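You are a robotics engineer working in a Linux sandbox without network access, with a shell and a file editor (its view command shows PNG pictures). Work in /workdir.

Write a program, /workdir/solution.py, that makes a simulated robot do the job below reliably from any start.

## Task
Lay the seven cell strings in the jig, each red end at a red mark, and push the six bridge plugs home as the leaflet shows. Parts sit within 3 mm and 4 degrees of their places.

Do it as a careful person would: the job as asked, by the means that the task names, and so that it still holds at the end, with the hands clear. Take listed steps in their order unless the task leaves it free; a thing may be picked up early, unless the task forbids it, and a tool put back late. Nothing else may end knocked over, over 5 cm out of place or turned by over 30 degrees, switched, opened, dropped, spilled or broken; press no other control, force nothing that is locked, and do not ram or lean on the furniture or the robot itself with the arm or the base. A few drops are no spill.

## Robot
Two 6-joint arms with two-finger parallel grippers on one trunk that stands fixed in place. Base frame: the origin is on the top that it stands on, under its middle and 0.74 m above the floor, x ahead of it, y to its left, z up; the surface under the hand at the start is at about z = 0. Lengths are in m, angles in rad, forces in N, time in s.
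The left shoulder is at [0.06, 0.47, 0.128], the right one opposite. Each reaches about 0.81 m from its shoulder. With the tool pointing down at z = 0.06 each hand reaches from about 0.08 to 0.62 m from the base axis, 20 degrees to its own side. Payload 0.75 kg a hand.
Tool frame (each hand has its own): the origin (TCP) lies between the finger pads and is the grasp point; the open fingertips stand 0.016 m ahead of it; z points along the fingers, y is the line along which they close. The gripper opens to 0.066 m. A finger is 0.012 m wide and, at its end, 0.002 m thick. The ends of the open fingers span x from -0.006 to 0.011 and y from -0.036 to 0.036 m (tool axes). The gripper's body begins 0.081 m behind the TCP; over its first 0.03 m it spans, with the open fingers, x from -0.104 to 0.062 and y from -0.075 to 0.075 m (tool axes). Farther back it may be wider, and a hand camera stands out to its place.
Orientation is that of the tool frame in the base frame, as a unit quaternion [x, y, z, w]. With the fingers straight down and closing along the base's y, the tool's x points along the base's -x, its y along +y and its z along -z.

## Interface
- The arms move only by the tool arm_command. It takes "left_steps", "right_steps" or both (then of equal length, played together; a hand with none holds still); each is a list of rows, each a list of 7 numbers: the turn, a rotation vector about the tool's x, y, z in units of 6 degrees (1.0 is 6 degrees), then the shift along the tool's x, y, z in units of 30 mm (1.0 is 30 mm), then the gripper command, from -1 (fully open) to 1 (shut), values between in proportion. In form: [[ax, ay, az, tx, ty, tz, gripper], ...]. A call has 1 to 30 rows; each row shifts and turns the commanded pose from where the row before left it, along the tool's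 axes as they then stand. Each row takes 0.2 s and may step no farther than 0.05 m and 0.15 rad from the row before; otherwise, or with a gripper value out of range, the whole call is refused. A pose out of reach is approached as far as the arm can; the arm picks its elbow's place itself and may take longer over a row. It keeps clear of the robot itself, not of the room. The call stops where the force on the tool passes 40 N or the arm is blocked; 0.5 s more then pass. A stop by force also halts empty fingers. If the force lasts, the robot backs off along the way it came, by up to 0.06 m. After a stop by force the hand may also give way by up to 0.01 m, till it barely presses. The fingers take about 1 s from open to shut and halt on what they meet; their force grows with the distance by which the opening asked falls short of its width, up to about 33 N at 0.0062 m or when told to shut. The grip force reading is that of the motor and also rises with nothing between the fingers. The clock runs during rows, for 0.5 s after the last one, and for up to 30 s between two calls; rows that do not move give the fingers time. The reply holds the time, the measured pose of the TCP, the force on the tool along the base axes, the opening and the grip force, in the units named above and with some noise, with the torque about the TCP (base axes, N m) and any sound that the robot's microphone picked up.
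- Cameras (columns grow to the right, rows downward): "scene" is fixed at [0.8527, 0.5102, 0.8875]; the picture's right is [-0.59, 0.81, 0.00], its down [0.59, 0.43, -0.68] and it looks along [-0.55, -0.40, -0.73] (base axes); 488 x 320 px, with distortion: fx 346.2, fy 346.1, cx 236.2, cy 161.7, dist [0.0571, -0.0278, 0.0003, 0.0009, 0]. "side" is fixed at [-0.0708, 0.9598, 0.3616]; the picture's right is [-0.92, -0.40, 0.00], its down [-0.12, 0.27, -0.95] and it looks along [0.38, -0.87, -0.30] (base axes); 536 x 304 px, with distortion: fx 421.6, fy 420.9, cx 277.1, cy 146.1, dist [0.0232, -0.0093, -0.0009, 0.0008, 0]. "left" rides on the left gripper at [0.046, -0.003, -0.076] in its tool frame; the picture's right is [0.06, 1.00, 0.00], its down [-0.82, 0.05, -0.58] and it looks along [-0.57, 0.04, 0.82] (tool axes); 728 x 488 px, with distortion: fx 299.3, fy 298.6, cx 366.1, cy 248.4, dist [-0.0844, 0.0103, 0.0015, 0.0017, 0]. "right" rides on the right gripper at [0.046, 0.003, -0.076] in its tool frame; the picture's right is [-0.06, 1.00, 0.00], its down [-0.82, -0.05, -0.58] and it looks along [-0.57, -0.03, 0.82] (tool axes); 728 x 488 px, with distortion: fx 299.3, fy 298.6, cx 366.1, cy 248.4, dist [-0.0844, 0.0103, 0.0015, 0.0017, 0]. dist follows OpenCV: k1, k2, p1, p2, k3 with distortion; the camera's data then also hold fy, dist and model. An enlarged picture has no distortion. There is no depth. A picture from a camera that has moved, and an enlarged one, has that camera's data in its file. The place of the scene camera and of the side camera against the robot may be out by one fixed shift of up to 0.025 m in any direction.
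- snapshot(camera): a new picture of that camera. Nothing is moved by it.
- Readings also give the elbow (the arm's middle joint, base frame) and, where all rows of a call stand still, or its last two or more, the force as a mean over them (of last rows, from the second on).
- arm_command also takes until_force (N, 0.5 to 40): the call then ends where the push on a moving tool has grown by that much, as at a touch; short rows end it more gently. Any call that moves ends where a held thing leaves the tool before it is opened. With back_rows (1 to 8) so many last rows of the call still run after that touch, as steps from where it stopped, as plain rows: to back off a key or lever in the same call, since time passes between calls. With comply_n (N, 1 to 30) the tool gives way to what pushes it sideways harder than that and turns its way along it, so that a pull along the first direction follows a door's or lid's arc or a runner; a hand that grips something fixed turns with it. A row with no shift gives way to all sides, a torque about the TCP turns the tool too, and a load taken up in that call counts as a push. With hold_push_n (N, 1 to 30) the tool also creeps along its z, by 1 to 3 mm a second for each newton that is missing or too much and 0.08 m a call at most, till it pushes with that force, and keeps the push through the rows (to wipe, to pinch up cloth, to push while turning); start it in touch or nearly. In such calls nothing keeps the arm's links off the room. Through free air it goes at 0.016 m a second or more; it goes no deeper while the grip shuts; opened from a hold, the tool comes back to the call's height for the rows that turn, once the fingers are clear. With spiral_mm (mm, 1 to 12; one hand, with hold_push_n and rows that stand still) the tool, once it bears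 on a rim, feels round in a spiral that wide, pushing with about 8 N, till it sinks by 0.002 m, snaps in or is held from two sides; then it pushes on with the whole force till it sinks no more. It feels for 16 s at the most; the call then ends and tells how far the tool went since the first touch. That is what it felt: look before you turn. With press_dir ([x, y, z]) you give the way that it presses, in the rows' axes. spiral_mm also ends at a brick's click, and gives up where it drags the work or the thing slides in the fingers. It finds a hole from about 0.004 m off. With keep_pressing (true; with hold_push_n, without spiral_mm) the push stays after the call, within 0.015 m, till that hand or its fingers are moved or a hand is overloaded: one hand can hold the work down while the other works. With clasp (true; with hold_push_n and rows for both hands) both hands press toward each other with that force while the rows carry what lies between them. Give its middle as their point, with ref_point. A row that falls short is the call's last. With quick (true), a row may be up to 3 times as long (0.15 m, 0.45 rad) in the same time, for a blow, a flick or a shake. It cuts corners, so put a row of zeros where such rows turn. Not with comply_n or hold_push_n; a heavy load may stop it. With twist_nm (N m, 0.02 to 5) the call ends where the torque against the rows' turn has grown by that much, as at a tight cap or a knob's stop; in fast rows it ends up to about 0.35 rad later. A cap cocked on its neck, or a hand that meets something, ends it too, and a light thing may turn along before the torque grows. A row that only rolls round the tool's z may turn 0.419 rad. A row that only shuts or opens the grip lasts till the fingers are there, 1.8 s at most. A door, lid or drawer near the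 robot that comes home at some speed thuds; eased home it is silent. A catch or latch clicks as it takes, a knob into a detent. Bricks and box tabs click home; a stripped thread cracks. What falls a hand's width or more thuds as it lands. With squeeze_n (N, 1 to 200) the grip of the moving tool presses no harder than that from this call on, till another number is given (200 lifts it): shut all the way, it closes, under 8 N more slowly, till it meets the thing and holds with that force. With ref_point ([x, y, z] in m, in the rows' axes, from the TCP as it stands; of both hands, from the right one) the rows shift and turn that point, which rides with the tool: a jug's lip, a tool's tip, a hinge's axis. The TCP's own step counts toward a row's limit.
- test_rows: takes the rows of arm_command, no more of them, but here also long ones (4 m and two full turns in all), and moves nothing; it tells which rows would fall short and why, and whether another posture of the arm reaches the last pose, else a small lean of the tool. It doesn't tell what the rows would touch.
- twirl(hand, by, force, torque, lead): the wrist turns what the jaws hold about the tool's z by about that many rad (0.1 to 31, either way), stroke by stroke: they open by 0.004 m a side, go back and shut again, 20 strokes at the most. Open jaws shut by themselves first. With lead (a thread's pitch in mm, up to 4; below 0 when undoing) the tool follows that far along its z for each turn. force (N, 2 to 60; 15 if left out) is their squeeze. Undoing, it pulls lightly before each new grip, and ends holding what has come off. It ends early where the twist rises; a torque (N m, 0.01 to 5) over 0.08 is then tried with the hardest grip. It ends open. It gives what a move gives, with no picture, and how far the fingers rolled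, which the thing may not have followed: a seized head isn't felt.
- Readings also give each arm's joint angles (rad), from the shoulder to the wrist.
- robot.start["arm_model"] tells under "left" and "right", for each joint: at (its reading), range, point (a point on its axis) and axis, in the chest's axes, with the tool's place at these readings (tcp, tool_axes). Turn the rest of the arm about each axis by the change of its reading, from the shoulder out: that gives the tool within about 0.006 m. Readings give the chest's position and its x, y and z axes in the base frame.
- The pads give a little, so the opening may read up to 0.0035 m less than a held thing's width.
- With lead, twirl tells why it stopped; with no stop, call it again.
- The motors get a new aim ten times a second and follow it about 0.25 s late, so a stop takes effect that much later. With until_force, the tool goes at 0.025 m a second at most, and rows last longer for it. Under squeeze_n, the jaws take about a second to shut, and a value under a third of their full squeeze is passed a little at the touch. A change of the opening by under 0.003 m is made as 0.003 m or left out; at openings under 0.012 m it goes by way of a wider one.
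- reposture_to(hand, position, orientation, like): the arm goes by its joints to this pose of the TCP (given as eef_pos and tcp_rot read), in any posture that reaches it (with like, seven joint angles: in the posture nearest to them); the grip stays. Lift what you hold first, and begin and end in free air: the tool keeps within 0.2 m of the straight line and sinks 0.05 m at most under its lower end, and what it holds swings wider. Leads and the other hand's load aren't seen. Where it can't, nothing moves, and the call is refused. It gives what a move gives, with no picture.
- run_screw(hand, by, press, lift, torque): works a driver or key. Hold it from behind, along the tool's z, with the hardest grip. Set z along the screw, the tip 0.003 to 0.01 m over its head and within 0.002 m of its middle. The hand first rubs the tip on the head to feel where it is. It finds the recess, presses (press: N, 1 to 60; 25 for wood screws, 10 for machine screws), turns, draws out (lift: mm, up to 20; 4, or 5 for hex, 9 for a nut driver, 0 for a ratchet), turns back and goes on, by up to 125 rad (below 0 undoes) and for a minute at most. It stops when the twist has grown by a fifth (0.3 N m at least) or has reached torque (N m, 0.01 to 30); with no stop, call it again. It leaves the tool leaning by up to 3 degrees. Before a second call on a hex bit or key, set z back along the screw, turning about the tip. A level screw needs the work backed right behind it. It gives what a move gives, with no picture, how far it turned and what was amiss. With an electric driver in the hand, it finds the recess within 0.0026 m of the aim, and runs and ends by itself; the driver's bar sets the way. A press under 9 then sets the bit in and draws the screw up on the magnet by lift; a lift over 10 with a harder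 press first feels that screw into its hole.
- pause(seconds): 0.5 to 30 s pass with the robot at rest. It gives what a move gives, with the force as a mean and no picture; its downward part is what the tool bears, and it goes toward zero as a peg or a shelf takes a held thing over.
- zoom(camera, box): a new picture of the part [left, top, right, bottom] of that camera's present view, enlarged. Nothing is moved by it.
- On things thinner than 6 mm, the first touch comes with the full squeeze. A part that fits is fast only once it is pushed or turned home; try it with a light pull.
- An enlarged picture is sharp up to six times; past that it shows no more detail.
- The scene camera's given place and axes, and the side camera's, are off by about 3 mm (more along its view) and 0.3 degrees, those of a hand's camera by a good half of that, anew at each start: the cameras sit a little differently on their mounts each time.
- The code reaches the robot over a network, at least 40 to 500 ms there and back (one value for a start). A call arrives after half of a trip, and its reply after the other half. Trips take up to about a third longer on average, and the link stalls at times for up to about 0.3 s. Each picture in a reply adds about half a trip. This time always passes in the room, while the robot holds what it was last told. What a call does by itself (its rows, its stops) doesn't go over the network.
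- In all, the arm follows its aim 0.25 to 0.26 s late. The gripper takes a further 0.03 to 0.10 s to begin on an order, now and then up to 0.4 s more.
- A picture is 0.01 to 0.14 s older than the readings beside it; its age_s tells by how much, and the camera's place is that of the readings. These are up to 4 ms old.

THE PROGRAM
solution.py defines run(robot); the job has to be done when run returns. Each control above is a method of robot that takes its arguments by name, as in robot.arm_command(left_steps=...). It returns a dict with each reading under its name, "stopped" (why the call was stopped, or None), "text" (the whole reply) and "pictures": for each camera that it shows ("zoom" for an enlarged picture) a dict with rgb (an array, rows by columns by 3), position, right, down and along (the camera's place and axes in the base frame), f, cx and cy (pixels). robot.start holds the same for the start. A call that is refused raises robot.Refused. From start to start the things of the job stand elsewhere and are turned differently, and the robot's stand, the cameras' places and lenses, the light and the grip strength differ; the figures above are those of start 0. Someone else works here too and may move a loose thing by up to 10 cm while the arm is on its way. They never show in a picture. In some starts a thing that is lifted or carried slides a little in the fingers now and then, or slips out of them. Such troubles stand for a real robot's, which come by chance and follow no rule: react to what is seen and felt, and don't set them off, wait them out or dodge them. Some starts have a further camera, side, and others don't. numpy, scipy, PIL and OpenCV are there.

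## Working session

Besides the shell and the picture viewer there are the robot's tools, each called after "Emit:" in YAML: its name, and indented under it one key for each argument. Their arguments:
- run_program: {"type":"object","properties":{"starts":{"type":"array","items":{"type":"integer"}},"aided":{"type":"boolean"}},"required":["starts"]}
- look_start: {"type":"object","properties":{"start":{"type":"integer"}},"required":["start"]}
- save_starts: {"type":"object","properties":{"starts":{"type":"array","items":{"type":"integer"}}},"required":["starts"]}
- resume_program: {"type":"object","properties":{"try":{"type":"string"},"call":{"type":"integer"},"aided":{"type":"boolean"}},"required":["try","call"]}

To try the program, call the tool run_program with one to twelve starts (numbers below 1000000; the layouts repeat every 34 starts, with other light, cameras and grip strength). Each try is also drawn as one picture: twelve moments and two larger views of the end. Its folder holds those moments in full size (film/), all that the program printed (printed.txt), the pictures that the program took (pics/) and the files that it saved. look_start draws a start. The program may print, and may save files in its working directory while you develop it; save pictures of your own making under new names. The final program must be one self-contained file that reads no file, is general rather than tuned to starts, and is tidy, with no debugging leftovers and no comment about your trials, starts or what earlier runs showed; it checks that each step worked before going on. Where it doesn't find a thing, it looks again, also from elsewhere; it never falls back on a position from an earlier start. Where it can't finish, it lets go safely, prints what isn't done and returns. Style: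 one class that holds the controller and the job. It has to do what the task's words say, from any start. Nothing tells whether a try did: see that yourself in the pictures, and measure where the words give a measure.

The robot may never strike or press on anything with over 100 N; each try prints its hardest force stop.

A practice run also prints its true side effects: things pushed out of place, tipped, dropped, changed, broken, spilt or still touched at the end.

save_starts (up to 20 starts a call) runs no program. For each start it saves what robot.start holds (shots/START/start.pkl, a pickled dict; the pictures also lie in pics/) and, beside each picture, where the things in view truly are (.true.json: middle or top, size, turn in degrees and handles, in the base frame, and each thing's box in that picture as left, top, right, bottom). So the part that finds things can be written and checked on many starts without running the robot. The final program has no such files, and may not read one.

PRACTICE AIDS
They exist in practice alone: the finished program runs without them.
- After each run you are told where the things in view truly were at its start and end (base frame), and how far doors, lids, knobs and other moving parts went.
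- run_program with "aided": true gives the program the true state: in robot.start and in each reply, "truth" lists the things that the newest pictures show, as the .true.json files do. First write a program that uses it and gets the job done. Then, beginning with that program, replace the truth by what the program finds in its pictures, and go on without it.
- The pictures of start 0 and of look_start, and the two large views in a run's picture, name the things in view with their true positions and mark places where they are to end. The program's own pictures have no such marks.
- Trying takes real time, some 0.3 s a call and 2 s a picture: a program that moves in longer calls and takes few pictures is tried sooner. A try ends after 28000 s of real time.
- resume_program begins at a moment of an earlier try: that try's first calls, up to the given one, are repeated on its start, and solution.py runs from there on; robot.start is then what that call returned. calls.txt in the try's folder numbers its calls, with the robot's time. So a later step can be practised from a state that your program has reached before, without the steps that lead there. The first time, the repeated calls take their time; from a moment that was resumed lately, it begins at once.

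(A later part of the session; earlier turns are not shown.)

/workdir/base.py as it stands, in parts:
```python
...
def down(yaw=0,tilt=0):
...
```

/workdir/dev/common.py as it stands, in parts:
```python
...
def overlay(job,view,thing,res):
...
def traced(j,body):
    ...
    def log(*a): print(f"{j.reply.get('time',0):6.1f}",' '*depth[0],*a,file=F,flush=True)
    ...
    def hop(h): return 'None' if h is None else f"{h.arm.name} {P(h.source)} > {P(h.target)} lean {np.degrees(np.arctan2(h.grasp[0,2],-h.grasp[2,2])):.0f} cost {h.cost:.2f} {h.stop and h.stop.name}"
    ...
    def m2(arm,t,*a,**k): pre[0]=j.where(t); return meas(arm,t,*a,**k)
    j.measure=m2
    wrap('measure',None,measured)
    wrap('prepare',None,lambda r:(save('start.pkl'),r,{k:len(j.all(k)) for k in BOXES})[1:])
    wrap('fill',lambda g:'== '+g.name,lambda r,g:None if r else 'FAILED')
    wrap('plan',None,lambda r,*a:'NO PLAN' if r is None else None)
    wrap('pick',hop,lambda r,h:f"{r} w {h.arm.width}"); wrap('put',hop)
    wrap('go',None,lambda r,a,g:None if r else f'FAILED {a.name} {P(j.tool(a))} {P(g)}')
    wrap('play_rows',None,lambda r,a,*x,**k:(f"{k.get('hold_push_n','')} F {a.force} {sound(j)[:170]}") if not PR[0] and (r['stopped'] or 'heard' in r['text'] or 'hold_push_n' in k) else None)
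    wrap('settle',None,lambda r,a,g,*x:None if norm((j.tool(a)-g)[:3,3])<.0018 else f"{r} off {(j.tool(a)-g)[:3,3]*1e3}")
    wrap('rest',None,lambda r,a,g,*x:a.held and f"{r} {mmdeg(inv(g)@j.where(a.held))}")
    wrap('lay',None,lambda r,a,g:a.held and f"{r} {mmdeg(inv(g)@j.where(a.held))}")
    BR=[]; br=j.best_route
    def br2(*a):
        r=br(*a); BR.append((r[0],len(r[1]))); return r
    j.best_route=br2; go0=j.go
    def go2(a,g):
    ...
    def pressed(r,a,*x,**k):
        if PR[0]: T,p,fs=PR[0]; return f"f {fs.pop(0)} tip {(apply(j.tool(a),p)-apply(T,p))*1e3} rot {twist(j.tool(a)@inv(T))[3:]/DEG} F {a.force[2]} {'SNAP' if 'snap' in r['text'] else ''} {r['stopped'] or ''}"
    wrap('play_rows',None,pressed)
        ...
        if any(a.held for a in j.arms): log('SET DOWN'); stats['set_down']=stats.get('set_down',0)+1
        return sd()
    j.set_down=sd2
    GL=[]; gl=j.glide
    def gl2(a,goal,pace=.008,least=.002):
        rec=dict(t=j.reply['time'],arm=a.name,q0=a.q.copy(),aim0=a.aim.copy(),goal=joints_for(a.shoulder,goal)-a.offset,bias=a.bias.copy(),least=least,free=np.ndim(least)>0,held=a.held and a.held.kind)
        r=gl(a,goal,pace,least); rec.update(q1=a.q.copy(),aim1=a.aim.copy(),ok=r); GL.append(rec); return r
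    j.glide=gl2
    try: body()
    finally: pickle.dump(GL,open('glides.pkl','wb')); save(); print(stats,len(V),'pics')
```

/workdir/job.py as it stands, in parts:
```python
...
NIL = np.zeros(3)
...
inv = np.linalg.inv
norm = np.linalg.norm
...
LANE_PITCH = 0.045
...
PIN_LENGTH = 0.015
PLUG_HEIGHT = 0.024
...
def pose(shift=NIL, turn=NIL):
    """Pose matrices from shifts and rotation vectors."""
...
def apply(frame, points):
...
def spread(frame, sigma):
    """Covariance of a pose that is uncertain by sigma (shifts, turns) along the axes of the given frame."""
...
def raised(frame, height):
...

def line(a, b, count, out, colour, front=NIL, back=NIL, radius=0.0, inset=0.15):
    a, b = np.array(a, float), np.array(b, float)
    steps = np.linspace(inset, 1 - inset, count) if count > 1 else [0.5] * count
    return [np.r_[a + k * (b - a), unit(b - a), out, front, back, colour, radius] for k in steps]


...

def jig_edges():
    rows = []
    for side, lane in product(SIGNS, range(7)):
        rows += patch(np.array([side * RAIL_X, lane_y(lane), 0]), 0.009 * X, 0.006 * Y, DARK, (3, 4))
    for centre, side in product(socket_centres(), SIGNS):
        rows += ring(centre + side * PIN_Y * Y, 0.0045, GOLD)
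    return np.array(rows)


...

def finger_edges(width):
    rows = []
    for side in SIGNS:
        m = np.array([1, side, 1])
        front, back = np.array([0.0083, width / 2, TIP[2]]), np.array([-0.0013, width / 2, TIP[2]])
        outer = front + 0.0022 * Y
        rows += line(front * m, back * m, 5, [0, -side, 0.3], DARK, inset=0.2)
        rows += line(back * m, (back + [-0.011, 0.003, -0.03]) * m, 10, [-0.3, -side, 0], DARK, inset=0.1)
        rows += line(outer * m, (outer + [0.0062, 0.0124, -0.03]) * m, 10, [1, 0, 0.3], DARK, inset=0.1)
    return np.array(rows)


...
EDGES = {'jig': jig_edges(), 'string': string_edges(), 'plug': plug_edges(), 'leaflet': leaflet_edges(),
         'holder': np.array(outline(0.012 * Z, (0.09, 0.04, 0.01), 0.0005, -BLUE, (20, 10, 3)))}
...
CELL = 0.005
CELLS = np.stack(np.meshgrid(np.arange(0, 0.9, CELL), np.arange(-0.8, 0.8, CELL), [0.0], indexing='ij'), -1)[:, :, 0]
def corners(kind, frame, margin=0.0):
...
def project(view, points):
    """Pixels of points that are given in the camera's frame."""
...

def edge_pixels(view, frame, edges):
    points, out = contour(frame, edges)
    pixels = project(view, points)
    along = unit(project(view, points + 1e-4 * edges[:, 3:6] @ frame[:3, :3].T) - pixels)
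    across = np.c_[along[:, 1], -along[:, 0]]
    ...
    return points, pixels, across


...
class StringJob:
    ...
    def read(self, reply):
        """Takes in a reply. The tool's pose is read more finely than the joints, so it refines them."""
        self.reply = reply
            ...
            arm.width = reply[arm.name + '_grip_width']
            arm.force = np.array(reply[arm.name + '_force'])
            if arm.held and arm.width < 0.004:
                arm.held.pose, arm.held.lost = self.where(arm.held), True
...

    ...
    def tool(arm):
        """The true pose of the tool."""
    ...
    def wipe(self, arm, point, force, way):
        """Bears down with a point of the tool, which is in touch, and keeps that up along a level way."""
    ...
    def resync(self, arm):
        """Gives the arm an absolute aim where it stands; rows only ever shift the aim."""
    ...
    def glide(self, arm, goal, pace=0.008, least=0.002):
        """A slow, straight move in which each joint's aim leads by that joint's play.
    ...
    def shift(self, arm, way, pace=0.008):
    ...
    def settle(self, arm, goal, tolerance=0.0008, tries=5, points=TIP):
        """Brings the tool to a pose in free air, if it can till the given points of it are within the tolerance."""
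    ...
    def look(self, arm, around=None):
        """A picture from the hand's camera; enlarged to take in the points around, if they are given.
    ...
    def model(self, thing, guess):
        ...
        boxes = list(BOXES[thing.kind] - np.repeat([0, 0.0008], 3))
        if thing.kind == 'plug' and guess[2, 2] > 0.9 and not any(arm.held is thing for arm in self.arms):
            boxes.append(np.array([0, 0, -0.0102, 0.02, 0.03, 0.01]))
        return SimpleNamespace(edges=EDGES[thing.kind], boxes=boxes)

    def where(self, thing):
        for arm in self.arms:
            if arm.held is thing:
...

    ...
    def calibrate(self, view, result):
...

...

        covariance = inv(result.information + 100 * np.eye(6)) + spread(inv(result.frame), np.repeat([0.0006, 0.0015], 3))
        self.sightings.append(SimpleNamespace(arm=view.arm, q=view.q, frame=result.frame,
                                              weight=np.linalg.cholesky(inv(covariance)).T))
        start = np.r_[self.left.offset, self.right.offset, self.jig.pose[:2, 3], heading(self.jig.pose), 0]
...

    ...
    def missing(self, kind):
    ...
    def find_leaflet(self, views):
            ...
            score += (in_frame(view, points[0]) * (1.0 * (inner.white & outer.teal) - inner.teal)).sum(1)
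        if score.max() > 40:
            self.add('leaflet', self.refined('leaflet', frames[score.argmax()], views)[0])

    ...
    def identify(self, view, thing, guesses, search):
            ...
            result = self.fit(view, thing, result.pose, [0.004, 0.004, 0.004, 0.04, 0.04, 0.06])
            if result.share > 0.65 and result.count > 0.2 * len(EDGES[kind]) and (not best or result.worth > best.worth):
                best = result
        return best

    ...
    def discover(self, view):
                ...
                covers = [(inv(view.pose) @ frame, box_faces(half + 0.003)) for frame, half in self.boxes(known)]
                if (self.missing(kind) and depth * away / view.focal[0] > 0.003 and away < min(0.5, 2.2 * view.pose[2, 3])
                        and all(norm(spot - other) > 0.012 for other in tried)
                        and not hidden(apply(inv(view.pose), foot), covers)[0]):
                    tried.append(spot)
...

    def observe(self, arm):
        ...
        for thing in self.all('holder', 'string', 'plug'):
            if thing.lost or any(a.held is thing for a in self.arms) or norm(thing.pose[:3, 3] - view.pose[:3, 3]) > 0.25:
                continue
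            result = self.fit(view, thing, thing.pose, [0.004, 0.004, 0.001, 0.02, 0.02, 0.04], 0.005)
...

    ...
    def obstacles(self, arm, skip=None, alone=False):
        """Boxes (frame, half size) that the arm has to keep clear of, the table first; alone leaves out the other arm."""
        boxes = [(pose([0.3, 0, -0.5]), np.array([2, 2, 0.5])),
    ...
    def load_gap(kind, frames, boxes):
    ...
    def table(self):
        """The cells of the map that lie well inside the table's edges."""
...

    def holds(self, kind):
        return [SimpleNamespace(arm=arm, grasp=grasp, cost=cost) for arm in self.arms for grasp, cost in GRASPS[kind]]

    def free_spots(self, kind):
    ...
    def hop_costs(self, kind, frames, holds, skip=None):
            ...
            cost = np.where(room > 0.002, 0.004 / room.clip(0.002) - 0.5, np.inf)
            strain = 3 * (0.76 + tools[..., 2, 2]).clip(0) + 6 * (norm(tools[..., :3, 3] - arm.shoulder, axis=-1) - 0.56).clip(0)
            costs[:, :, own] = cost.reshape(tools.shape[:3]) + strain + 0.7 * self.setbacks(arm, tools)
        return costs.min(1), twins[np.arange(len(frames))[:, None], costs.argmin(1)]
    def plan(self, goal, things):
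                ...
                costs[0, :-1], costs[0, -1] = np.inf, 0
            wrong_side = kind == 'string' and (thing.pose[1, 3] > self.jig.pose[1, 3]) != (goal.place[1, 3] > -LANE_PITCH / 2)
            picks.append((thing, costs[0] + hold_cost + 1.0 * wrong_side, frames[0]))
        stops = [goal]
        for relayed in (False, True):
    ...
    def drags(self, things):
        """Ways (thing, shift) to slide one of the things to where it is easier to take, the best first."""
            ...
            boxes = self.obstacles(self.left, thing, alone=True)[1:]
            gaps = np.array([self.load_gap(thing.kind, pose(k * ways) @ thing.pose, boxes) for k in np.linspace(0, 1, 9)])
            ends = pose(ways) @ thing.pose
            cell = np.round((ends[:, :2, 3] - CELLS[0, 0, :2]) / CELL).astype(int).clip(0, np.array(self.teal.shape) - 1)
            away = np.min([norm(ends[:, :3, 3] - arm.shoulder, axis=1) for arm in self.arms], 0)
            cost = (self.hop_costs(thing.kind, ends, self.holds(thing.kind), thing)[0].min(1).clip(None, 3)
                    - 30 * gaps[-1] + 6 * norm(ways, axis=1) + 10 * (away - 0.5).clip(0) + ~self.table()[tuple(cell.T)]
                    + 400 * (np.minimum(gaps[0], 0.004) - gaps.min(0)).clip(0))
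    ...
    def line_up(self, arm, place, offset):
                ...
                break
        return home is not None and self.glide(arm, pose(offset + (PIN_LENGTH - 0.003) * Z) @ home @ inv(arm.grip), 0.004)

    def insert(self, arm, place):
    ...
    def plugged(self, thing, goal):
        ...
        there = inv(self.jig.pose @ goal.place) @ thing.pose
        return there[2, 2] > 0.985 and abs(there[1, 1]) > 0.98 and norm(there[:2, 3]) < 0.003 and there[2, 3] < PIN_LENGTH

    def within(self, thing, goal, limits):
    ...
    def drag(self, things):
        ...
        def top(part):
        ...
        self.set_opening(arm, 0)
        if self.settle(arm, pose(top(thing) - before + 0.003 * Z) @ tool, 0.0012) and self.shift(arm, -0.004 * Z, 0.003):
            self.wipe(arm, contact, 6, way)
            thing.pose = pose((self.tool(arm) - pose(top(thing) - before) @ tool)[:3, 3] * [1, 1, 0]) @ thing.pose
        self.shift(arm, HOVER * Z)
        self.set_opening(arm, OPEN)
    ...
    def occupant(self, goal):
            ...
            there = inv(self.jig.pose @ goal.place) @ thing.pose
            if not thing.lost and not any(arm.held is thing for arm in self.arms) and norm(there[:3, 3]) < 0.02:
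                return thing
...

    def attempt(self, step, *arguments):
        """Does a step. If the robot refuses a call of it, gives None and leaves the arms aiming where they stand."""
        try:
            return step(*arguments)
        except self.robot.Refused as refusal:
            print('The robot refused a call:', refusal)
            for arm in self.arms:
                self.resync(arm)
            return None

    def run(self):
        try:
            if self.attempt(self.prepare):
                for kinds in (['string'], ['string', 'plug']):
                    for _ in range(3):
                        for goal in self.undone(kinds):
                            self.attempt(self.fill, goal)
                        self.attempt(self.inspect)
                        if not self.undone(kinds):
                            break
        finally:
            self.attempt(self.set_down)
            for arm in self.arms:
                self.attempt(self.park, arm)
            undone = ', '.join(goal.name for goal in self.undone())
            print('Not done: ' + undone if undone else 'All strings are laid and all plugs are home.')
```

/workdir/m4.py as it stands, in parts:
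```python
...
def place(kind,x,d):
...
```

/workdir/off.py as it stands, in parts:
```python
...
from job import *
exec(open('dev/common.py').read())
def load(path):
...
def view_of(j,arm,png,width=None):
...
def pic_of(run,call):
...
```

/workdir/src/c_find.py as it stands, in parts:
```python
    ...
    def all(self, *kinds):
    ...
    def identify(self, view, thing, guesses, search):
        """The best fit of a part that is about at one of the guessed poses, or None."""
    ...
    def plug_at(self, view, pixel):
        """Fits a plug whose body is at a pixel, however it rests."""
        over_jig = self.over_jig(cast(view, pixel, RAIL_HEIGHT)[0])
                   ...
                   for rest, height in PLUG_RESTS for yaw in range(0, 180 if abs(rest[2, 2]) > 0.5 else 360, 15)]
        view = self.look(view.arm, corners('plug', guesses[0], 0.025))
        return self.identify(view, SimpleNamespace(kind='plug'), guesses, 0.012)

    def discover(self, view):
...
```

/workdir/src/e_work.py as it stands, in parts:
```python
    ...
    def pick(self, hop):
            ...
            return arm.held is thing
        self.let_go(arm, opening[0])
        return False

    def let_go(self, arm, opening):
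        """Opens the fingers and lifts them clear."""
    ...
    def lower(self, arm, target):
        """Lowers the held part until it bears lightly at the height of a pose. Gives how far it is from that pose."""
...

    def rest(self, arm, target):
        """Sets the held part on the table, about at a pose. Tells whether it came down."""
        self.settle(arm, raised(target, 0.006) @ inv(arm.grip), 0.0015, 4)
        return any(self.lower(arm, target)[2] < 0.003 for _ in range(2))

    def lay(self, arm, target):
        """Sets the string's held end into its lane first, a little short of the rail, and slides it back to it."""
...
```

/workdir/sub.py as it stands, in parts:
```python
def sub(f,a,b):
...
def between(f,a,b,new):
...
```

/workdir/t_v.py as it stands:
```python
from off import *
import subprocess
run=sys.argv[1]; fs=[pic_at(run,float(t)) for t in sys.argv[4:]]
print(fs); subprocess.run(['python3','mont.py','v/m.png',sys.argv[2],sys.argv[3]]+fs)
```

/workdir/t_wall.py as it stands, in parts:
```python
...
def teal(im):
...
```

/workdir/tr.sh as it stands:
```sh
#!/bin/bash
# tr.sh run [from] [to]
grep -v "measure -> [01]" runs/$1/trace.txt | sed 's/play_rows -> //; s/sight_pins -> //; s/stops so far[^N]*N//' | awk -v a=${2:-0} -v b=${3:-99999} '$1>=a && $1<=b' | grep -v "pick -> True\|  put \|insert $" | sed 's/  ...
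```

View /workdir/v/m.png

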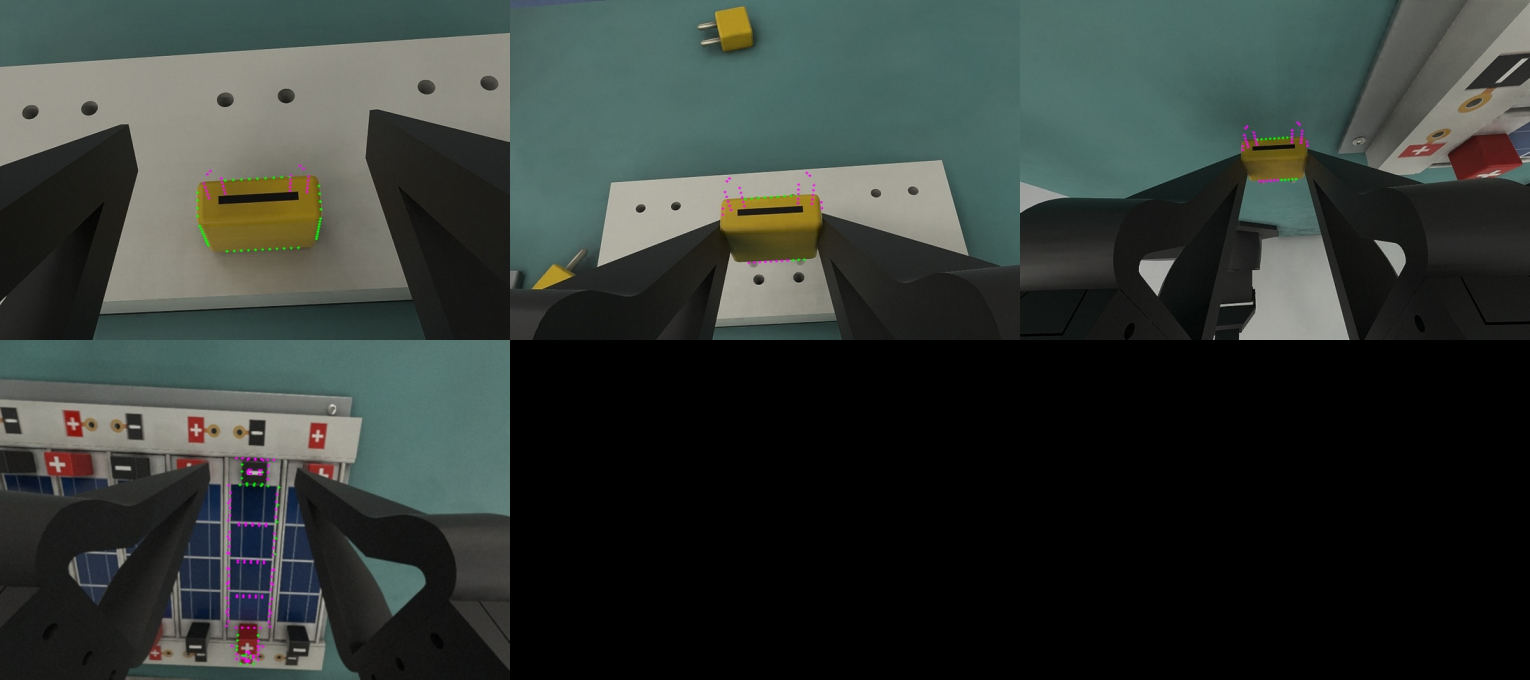

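```bash
cd /workdir && ./tr.sh 040_start37 0 200 | grep "add -> plug"; grep -v "play_rows" runs/040_start40/trace.txt | awk '$1>405 && $1<500' | cut -c1-150; python3 t_v.py 040_start40 2 1 450.8 446
```

```text
 77.5 add -> plug [ 424.4 -406.5 6.2] z [-1. 0. -0.]
 104.6 add -> plug [ 570.7 -237.8 6.1] z [-1. -0. -0.]
 104.6 add -> plug [ 686.1 -268.5 5.8] z [-1. -0. 0.]
 129.0 add -> plug [ 489.7 -199.1 6.2] z [-1. 0. -0.]
 174.4 add -> plug [ 524. -308.5 22. ] z [-0. 0. 1.]
 174.4 add -> plug [ 480.2 -309.6 45. ] z [ 0. 0. -1.]
 405.3     measure -> 0.96 128 [ 0.8 -0.4 -4.6 -0.1  1.2 -0.2]
 405.3    sits -> True [ 1.1 -0.6 -1.1 -0.2 -0.3 -0. ]
 405.3  fill == the string of lane 6
 405.3   pick left [275.3 433.2   0. ] > [363.8  39.1  17.9] lean -25 cost 0.92 the string of lane 6
 410.9    measure -> 0.94 151 [-0.6 -0.1  1.2  0.  -0.1 -0. ]
 423.6   pick -> True w 0.017
 423.6   put left [272.9 435.2  36.5] > [363.8  39.1  17.9] lean -25 cost 0.78 the string of lane 6
 439.5     settle -> True off [ 0.1  0.2 -3.4]
 445.7    lay -> True [-0.8 -0.5  4.3 -1.3 -2.4  0.3]
 450.8     measure -> FAIL bad1
 450.8    sits -> False [ 0.   0.3  4.8 -1.4 -2.5  0.5]
 450.8   pick left [363.8  39.4  22.7] > [363.8  39.1  17.9] lean 0 cost 0.29 the string of lane 6
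 462.3    settle -> True off [ 1.5 -1.3  3. ]
 467.8   pick -> True w 0.017
 467.8   put left [361.5  39.6  50.9] > [363.8  39.1  17.9] lean 1 cost 0.48 the string of lane 6
 469.6    measure -> 0.76 77 [-0.1 -0.1  0.  -0.2  0.1 -0. ]
 483.2    lay -> True [ 0.3 -1.3  3.4 -0.3 -1.5 -0.3]
 488.5     measure -> 0.92 140 [ 0.7  0.5 -4.6  0.3  1.4  0.3]
 488.5    sits -> True [ 1.1 -0.4 -0.9  0.1 -0.2  0. ]
 488.5  inspect 
 492.3    measure -> 1.00 145 [ 0.3  1.1 -0.1 -0.1  0.2  0.4]
 492.3   sits -> True [-0.3  0.3 -0.9 -0.2  0.4  0.5]
 492.3    measure -> 0.98 131 [ 0.5  1.  -0.8  0.   0.3  0.2]
 492.3   sits -> True [ 0.5 -0.4 -1.3  0.1  0.5  0.2]
 492.3    measure -> 0.98 142 [-0.5 -0.9  0.6  0.4  0.3  0.3]
 492.3   sits -> True [ 0.4 -0.6 -0.3  0.3 -0.   0.1]
 492.3   sits -> True [ 0.7 -0.5 -0.5  0.2  0.   0.1]
['runs/040_start40/pics/285_zoom.png', 'runs/040_start40/pics/285_zoom.png']
```

View /workdir/v/m.png

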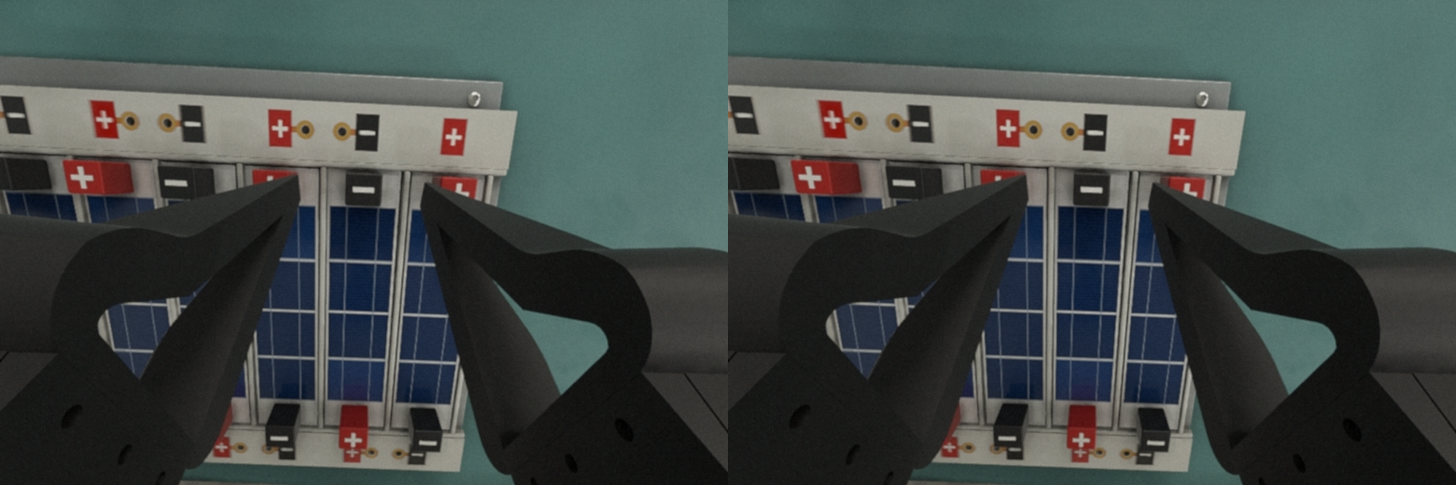

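```bash
cd /workdir && cat > ed.py <<'E'
from sub import *
sub('src/c_find.py','''        view = self.look(view.arm, corners('plug', guesses[0], 0.025))
        return self.identify(view, SimpleNamespace(kind='plug'), guesses, 0.012)
''','''        view, plug = self.look(view.arm, corners('plug', guesses[0], 0.025)), SimpleNamespace(kind='plug')
        result = self.identify(view, plug, guesses, 0.012)
        turned_over = pose(PLUG_HEIGHT * Z, np.pi * Y)
        return result and self.identify(view, plug, [result.pose, result.pose @ turned_over], 0.003)
''')
sub('src/c_find.py','''"""Fits a plug whose body is at a pixel, however it rests."""''','''"""Fits a plug whose body is at a pixel, however it rests and whichever way its pins point."""''')
between('src/e_work.py','    def rest(self','    def lay(self','''    def rest(self, arm, target):
        """Sets the held part on the table, about at a pose. Tells whether it came down."""
        self.settle(arm, raised(target, 0.008) @ inv(arm.grip), 0.0015, 4)
        return self.lower(arm, target)[2] < 0.002 or self.lower(arm, target)[2] < 0.008

''')
sub('src/e_work.py','''        self.let_go(arm, opening[0])
        if hop.stop and''','''        self.let_go(arm, opening[0])
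        if thing.kind == 'string':
            thing.pose = target
        if hop.stop and''')
E
python3 ed.py && ./build.sh trace && cat > t_a.py <<'E'
from off import *
run='040_start37'; j=load(run+'/start.pkl'); a=j.right
calls=[l.split() for l in open(f'runs/{run}/calls.txt')]
cs=[c for c in calls if c[-1] in('zoom','snapshot') and 170<float(c[1])<175]; print(cs)
fs=[pic_of(run,int(c[0])) for c in cs]; print(fs)
plugs=j.all('plug'); j.things=[t for t in j.things if t is not plugs[-1]]
a.m0=None
v=view_of(j,a,fs[0],.066); z=view_of(j,a,fs[-1],.066)
j.look=lambda arm,around=None:z
px=project(v,apply(inv(v.pose),plugs[-1].pose[:3,3]-[0,0,.012]))
idf=j.identify
def i2(*a):
    r=idf(*a); print(r and (r.share,r.count,r.worth,r.pose[:3,3],r.pose[2,:3])); return r
j.identify=i2
r=j.plug_at(v,px); cv2.imwrite('v/m.png',overlay(j,z,plugs[-1],r))
E
python3 t_a.py
```

```text
[['75', '171.8', 's', 'snapshot'], ['77', '174.8', 's', 'snapshot']]
['runs/040_start37/pics/096_right.png', 'runs/040_start37/pics/099_right.png']
NoneTraceback (most recent call last):
  File "/workdir/t_a.py", line 15, in <module>
    r=j.plug_at(v,px); cv2.imwrite('v/m.png',overlay(j,z,plugs[-1],r))
                                             ~~~~~~~^^^^^^^^^^^^^^^^^
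  File "<string>", line 16, in overlay
AttributeError: 'NoneType' object has no attribute 'frame'
```

```bash
cd /workdir && sed -n 74,80p runs/040_start37/calls.txt; ls runs/040_start37/pics | grep -E "^09[4-9]|^10[01]" | grep png; sed -i 's/v=view_of(j,a,fs\[0\],.066); z=view_of(j,a,fs\[-1\],.066)/v=view_of(j,a,fs[0],.066); z=view_of(j,a,"runs\/040_start37\/pics\/098_zoom.png",.066)/' t_a.py; python3 t_a.py
```

```text
74 171.4 s arm_command
75 171.8 s snapshot
76 174.4 s arm_command
77 174.8 s snapshot
78 175.4 s zoom
79 177.2 s zoom
80 184.8 s arm_command
094_left.png
096_right.png
099_right.png
100_zoom.png
101_zoom.png
[['75', '171.8', 's', 'snapshot'], ['77', '174.8', 's', 'snapshot']]
['runs/040_start37/pics/096_right.png', 'runs/040_start37/pics/099_right.png']Traceback (most recent call last):
  File "/workdir/t_a.py", line 8, in <module>
    v=view_of(j,a,fs[0],.066); z=view_of(j,a,"runs/040_start37/pics/098_zoom.png",.066)
                                 ~~~~~~~^^^^^^^^^^^^^^^^^^^^^^^^^^^^^^^^^^^^^^^^^^^^^^^
  File "/workdir/off.py", line 7, in view_of
    d=json.load(open(png[:-3]+'json')); d['rgb']=cv2.imread(png)[...,::-1].copy()
                ~~~~^^^^^^^^^^^^^^^^^
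FileNotFoundError: [Errno 2] No such file or directory: 'runs/040_start37/pics/098_zoom.json'
```

```bash
cd /workdir && sed -i 's/v=view_of(j,a,fs\[0\],.066)/v=view_of(j,a,fs[1],.066)/; s/098_zoom/101_zoom/' t_a.py; python3 t_a.py
```

```text
[['75', '171.8', 's', 'snapshot'], ['77', '174.8', 's', 'snapshot']]
['runs/040_start37/pics/096_right.png', 'runs/040_start37/pics/099_right.png']
(np.float64(1.0), np.int64(62), np.float64(62.0), array([ 0.48, -0.31,  0.02]), array([-0.01,  0.01,  1.  ]))
(np.float64(1.0), np.int64(62), np.float64(62.0), array([ 0.48, -0.31,  0.02]), array([-0.01,  0.01,  1.  ]))
```

View /workdir/v/m.png

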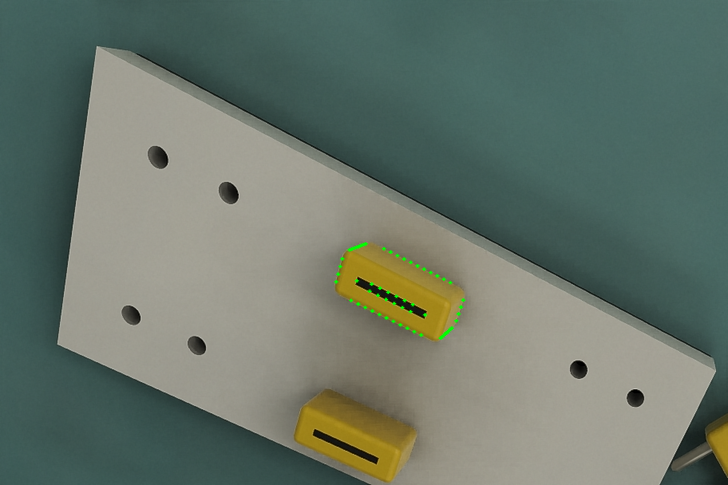

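```bash
cd /workdir && cat >> t_a.py <<'E'
p=plugs[-1].pose; print(p[:3,3],p[2,:3]); fl=pose(PLUG_HEIGHT*Z,np.pi*Y); pl=SimpleNamespace(kind='plug')
j.identify(z,pl,[p],.003); j.identify(z,pl,[p,p@fl],.003)
E
python3 t_a.py; awk 'length>120{print FILENAME": "FNR": "length}' src/*.py; python3 -m pyflakes job.py 2>&1 | head
```

```text
[['75', '171.8', 's', 'snapshot'], ['77', '174.8', 's', 'snapshot']]
['runs/040_start37/pics/096_right.png', 'runs/040_start37/pics/099_right.png']
(np.float64(1.0), np.int64(62), np.float64(62.0), array([ 0.48, -0.31,  0.02]), array([-0.01,  0.01,  1.  ]))
(np.float64(1.0), np.int64(62), np.float64(62.0), array([ 0.48, -0.31,  0.02]), array([-0.01,  0.01,  1.  ]))
[ 0.48 -0.31  0.05] [ 0.02  0.03 -1.  ]
(np.float64(0.6901408450704225), np.int64(49), np.float64(16.0), array([ 0.48, -0.31,  0.05]), array([ 0.01,  0.03, -1.  ]))
(np.float64(1.0), np.int64(62), np.float64(62.0), array([ 0.48, -0.31,  0.02]), array([-0.01,  0.01,  1.  ]))
src/b_ctrl.py: 320: 122
src/c_find.py: 97: 121
src/c_find.py: 140: 122
src/c_find.py: 153: 122
src/d_plan.py: 4: 122
src/d_plan.py: 161: 129
src/d_plan.py: 180: 126
src/d_plan.py: 228: 122
src/d_plan.py: 230: 121
src/e_work.py: 156: 122
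src/e_work.py: 181: 122
src/e_work.py: 259: 121
python3.13: No module named pyflakes
```

```bash
cd /workdir && cat > ed.py <<'E'
from sub import *
sub('src/b_ctrl.py','''        covariance = inv(result.information + 100 * np.eye(6)) + spread(inv(result.frame), np.repeat([0.0006, 0.0015], 3))
''','''        covariance = inv(result.information + 100 * np.eye(6))
        covariance += spread(inv(result.frame), np.repeat([0.0006, 0.0015], 3))
''')
sub('src/c_find.py','''            if result.share > 0.65 and result.count > 0.2 * len(EDGES[kind]) and (not best or result.worth > best.worth):
                best = result
''','''            good = result.share > 0.65 and result.count > 0.2 * len(EDGES[kind])
            if good and (not best or result.worth > best.worth):
                best = result
''')
sub('src/c_find.py','''                if (self.missing(kind) and depth * away / view.focal[0] > 0.003 and away < min(0.5, 2.2 * view.pose[2, 3])
                        and all(norm(spot - other) > 0.012 for other in tried)
''','''                plain = depth * away / view.focal[0] > 0.003 and away < min(0.5, 2.2 * view.pose[2, 3])
                if (self.missing(kind) and plain and all(norm(spot - other) > 0.012 for other in tried)
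''')
sub('src/c_find.py','''            if thing.lost or any(a.held is thing for a in self.arms) or norm(thing.pose[:3, 3] - view.pose[:3, 3]) > 0.25:
''','''            if thing.lost or self.in_hand(thing) or norm(thing.pose[:3, 3] - view.pose[:3, 3]) > 0.25:
''')
sub('src/b_ctrl.py','''and not any(arm.held is thing for arm in self.arms):
            boxes''','''and not self.in_hand(thing):
            boxes''')
sub('src/f_job.py','''not any(arm.held is thing for arm in self.arms) and''','''not self.in_hand(thing) and''')
sub('src/b_ctrl.py','''    def where(self, thing):
''','''    def in_hand(self, thing):
        return any(arm.held is thing for arm in self.arms)

    def where(self, thing):
''')
sub('src/d_plan.py','''"""Boxes (frame, half size) that the arm has to keep clear of, the table first; alone leaves out the other arm."""''','''"""Boxes (frame, half size) for the arm to keep clear of, the table first; alone leaves out the other arm."""''')
sub('src/d_plan.py','''            strain = 3 * (0.76 + tools[..., 2, 2]).clip(0) + 6 * (norm(tools[..., :3, 3] - arm.shoulder, axis=-1) - 0.56).clip(0)
''','''            stretch = norm(tools[..., :3, 3] - arm.shoulder, axis=-1)
            strain = 3 * (0.76 + tools[..., 2, 2]).clip(0) + 6 * (stretch - 0.56).clip(0)
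''')
sub('src/d_plan.py','''            wrong_side = kind == 'string' and (thing.pose[1, 3] > self.jig.pose[1, 3]) != (goal.place[1, 3] > -LANE_PITCH / 2)
            picks.append((thing, costs[0] + hold_cost + 1.0 * wrong_side, frames[0]))
''','''            crosses = (thing.pose[1, 3] > self.jig.pose[1, 3]) != (goal.place[1, 3] > -LANE_PITCH / 2)
            picks.append((thing, costs[0] + hold_cost + 1.0 * (kind == 'string' and crosses), frames[0]))
''')
sub('src/d_plan.py','''            gaps = np.array([self.load_gap(thing.kind, pose(k * ways) @ thing.pose, boxes) for k in np.linspace(0, 1, 9)])
            ends = pose(ways) @ thing.pose
            cell = np.round((ends[:, :2, 3] - CELLS[0, 0, :2]) / CELL).astype(int).clip(0, np.array(self.teal.shape) - 1)
''','''            stages = pose(np.linspace(0 * ways, ways, 9)) @ thing.pose
            gaps, ends = np.array([self.load_gap(thing.kind, stage, boxes) for stage in stages]), stages[-1]
            cell = np.round((ends[:, :2, 3] - CELLS[0, 0, :2]) / CELL).clip(0, np.array(self.teal.shape) - 1)
            on_table = self.table()[tuple(cell.astype(int).T)]
''')
sub('src/d_plan.py','''+ ~self.table()[tuple(cell.T)]''','''+ ~on_table''')
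sub('src/e_work.py','''        return home is not None and self.glide(arm, pose(offset + (PIN_LENGTH - 0.003) * Z) @ home @ inv(arm.grip), 0.004)
''','''        if home is None:
            return False
        return self.glide(arm, pose(offset + (PIN_LENGTH - 0.003) * Z) @ home @ inv(arm.grip), 0.004)
''')
sub('src/e_work.py','''        return there[2, 2] > 0.985 and abs(there[1, 1]) > 0.98 and norm(there[:2, 3]) < 0.003 and there[2, 3] < PIN_LENGTH
''','''        aligned = there[2, 2] > 0.985 and abs(there[1, 1]) > 0.98
        return aligned and norm(there[:2, 3]) < 0.003 and there[2, 3] < PIN_LENGTH
''')
sub('src/e_work.py','''        if self.settle(arm, pose(top(thing) - before + 0.003 * Z) @ tool, 0.0012) and self.shift(arm, -0.004 * Z, 0.003):
            self.wipe(arm, contact, 6, way)
            thing.pose = pose((self.tool(arm) - pose(top(thing) - before) @ tool)[:3, 3] * [1, 1, 0]) @ thing.pose
''','''        tool = pose(top(thing) - before) @ tool
        if self.settle(arm, raised(tool, 0.003), 0.0012) and self.shift(arm, -0.004 * Z, 0.003):
            self.wipe(arm, contact, 6, way)
            thing.pose = pose((self.tool(arm) - tool)[:3, 3] * [1, 1, 0]) @ thing.pose
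''')
sub('src/b_ctrl.py','''            arm.force = np.array(reply[arm.name + '_force'])
''','')
sub('dev/common.py','''F {a.force} ''','''F {r[a.name+'_force']} ''')
sub('dev/common.py','''F {a.force[2]} ''','''F {r[a.name+'_force'][2]} ''')
E
grep -n "\.force" src/*.py; python3 ed.py && ./build.sh trace && awk 'length>120{print FILENAME": "FNR": "length}' src/*.py; python3 - <<'E'
import ast,re,collections
s=open('/workdir/job.py').read(); t=ast.parse(s)
words=collections.Counter(re.findall(r'[A-Za-z_]\w*',s))
for n in ast.walk(t):
    if isinstance(n,ast.FunctionDef):
        if words[n.name]<2: print('unused def',n.name)
        names=collections.Counter(x.id for x in ast.walk(n) if isinstance(x,ast.Name) and isinstance(x.ctx,ast.Load))
        for x in ast.walk(n):
            if isinstance(x,ast.Name) and isinstance(x.ctx,ast.Store) and not names[x.id] and x.id!='_': print('unused var',n.name,x.id)
        for a in n.args.args:
            if not names[a.arg] and a.arg!='self': print('unused arg',n.name,a.arg)
        if not ast.get_docstring(n): print('  nodoc',n.name,end=';')
for n in t.body:
    if isinstance(n,ast.Assign):
        for x in ast.walk(n.targets[0]):
            if isinstance(x,ast.Name) and words[x.id]<2: print('unused const',x.id)
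E
cat > t_a.py <<'E'
from off import *
j=load('040_start37/start.pkl'); print(j.drags(j.all('plug')[1:3])[:2])
E
python3 t_a.py | cut -c1-200 | tail -3
```

```text
src/b_ctrl.py:47:            arm.force = np.array(reply[arm.name + '_force'])
  nodoc unit;  nodoc spin;  nodoc untwist;  nodoc apply;  nodoc raised;  nodoc heading;  nodoc box_faces;  nodoc line;  nodoc ring;  nodoc lane_y;  nodoc red_side;  nodoc jig_edges;  nodoc finger_edges;  nodoc corners;  nodoc box_distance;  nodoc tool_pose;  nodoc camera_pose;  nodoc in_frame;  nodoc sample;  nodoc edge_pixels;unused def __init__
  nodoc __init__;  nodoc other;  nodoc shift;  nodoc set_opening;  nodoc new_view;  nodoc in_hand;  nodoc where;  nodoc all;  nodoc missing;  nodoc boxes;  nodoc over_jig;  nodoc finger_gap;  nodoc load_gap;  nodoc park;  nodoc holds;  nodoc done;  nodoc undone;unused def run
  nodoc run;  nodoc miss;  nodoc jig_pose;  nodoc misses;  nodoc top;       [-0.01,  0.6 ,  0.8 , -0.24],
       [-1.  , -0.01, -0.01,  0.01],
       [ 0.  ,  0.  ,  0.  ,  1.  ]]), lost=False, goal=None, presses=0, snapped=False), array([ 0.01, -0.02,  0.  ]))]
```

```bash
cd /workdir && cat > ed.py <<'E'
from sub import *
between('src/f_job.py','    def attempt(self',None,'''    def attempt(self, step, *arguments):
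        """Does a step. If it breaks off, says why, leaves the arms aiming where they stand and gives None."""
        try:
            return step(*arguments)
        except Exception as error:
            print(f'The step {step.__name__} broke off: {error!r}')
            for arm in self.arms:
                self.resync(arm)
            return None

    def run(self):
        """The strings, then the plugs; whatever an inspection finds amiss is done again."""
        if self.attempt(self.prepare) or self.attempt(self.prepare):
            for kinds in (['string'], ['string', 'plug']):
                for _ in range(3):
                    for goal in self.undone(kinds):
                        self.attempt(self.fill, goal)
                    self.attempt(self.inspect)
                    if not self.undone(kinds):
                        break
        self.attempt(self.set_down)
        for arm in self.arms:
            self.attempt(self.park, arm)
        undone = ', '.join(goal.name for goal in self.undone())
        print('Not done: ' + undone if undone else 'All strings are laid and all plugs are home.')
''')
sub('src/c_find.py','''        if score.max() > 40:
''','''        if score.max() > 40 and self.missing('leaflet'):
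''')
sub('src/a_geom.py','''def line(a, b, count, out, colour, front=NIL, back=NIL, radius=0.0, inset=0.15):
''','''def line(a, b, count, out, colour, front=NIL, back=NIL, radius=0.0, inset=0.15):
    """Samples of a straight edge from a to b."""
''')
sub('src/a_geom.py','''def jig_edges():
''','''def jig_edges():
    """The marks and the sockets' rings on the rails."""
''')
sub('src/a_geom.py','''def finger_edges(width):
''','''def finger_edges(width):
    """Frame: the tool."""
''')
sub('src/a_geom.py','''def edge_pixels(view, frame, edges):
''','''def edge_pixels(view, frame, edges):
    """Points of the edges, their pixels, and the outward directions across them in the picture."""
''')
sub('src/d_plan.py','''    def holds(self, kind):
''','''    def holds(self, kind):
        """All the ways to hold a part: each grasp with either arm."""
''')
sub('dev/common.py','''    try: body()
''','''    at=j.attempt
    def at2(step,*a):
        def st(*a):
            try: return step(*a)
            except Exception: log('FAIL EXC',traceback.format_exc()); raise
        return at(st,*a)
    j.attempt=at2
    try: body()
''')
E
python3 ed.py && ./build.sh trace && wc -l job.py
```

```text
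1734 job.py
```

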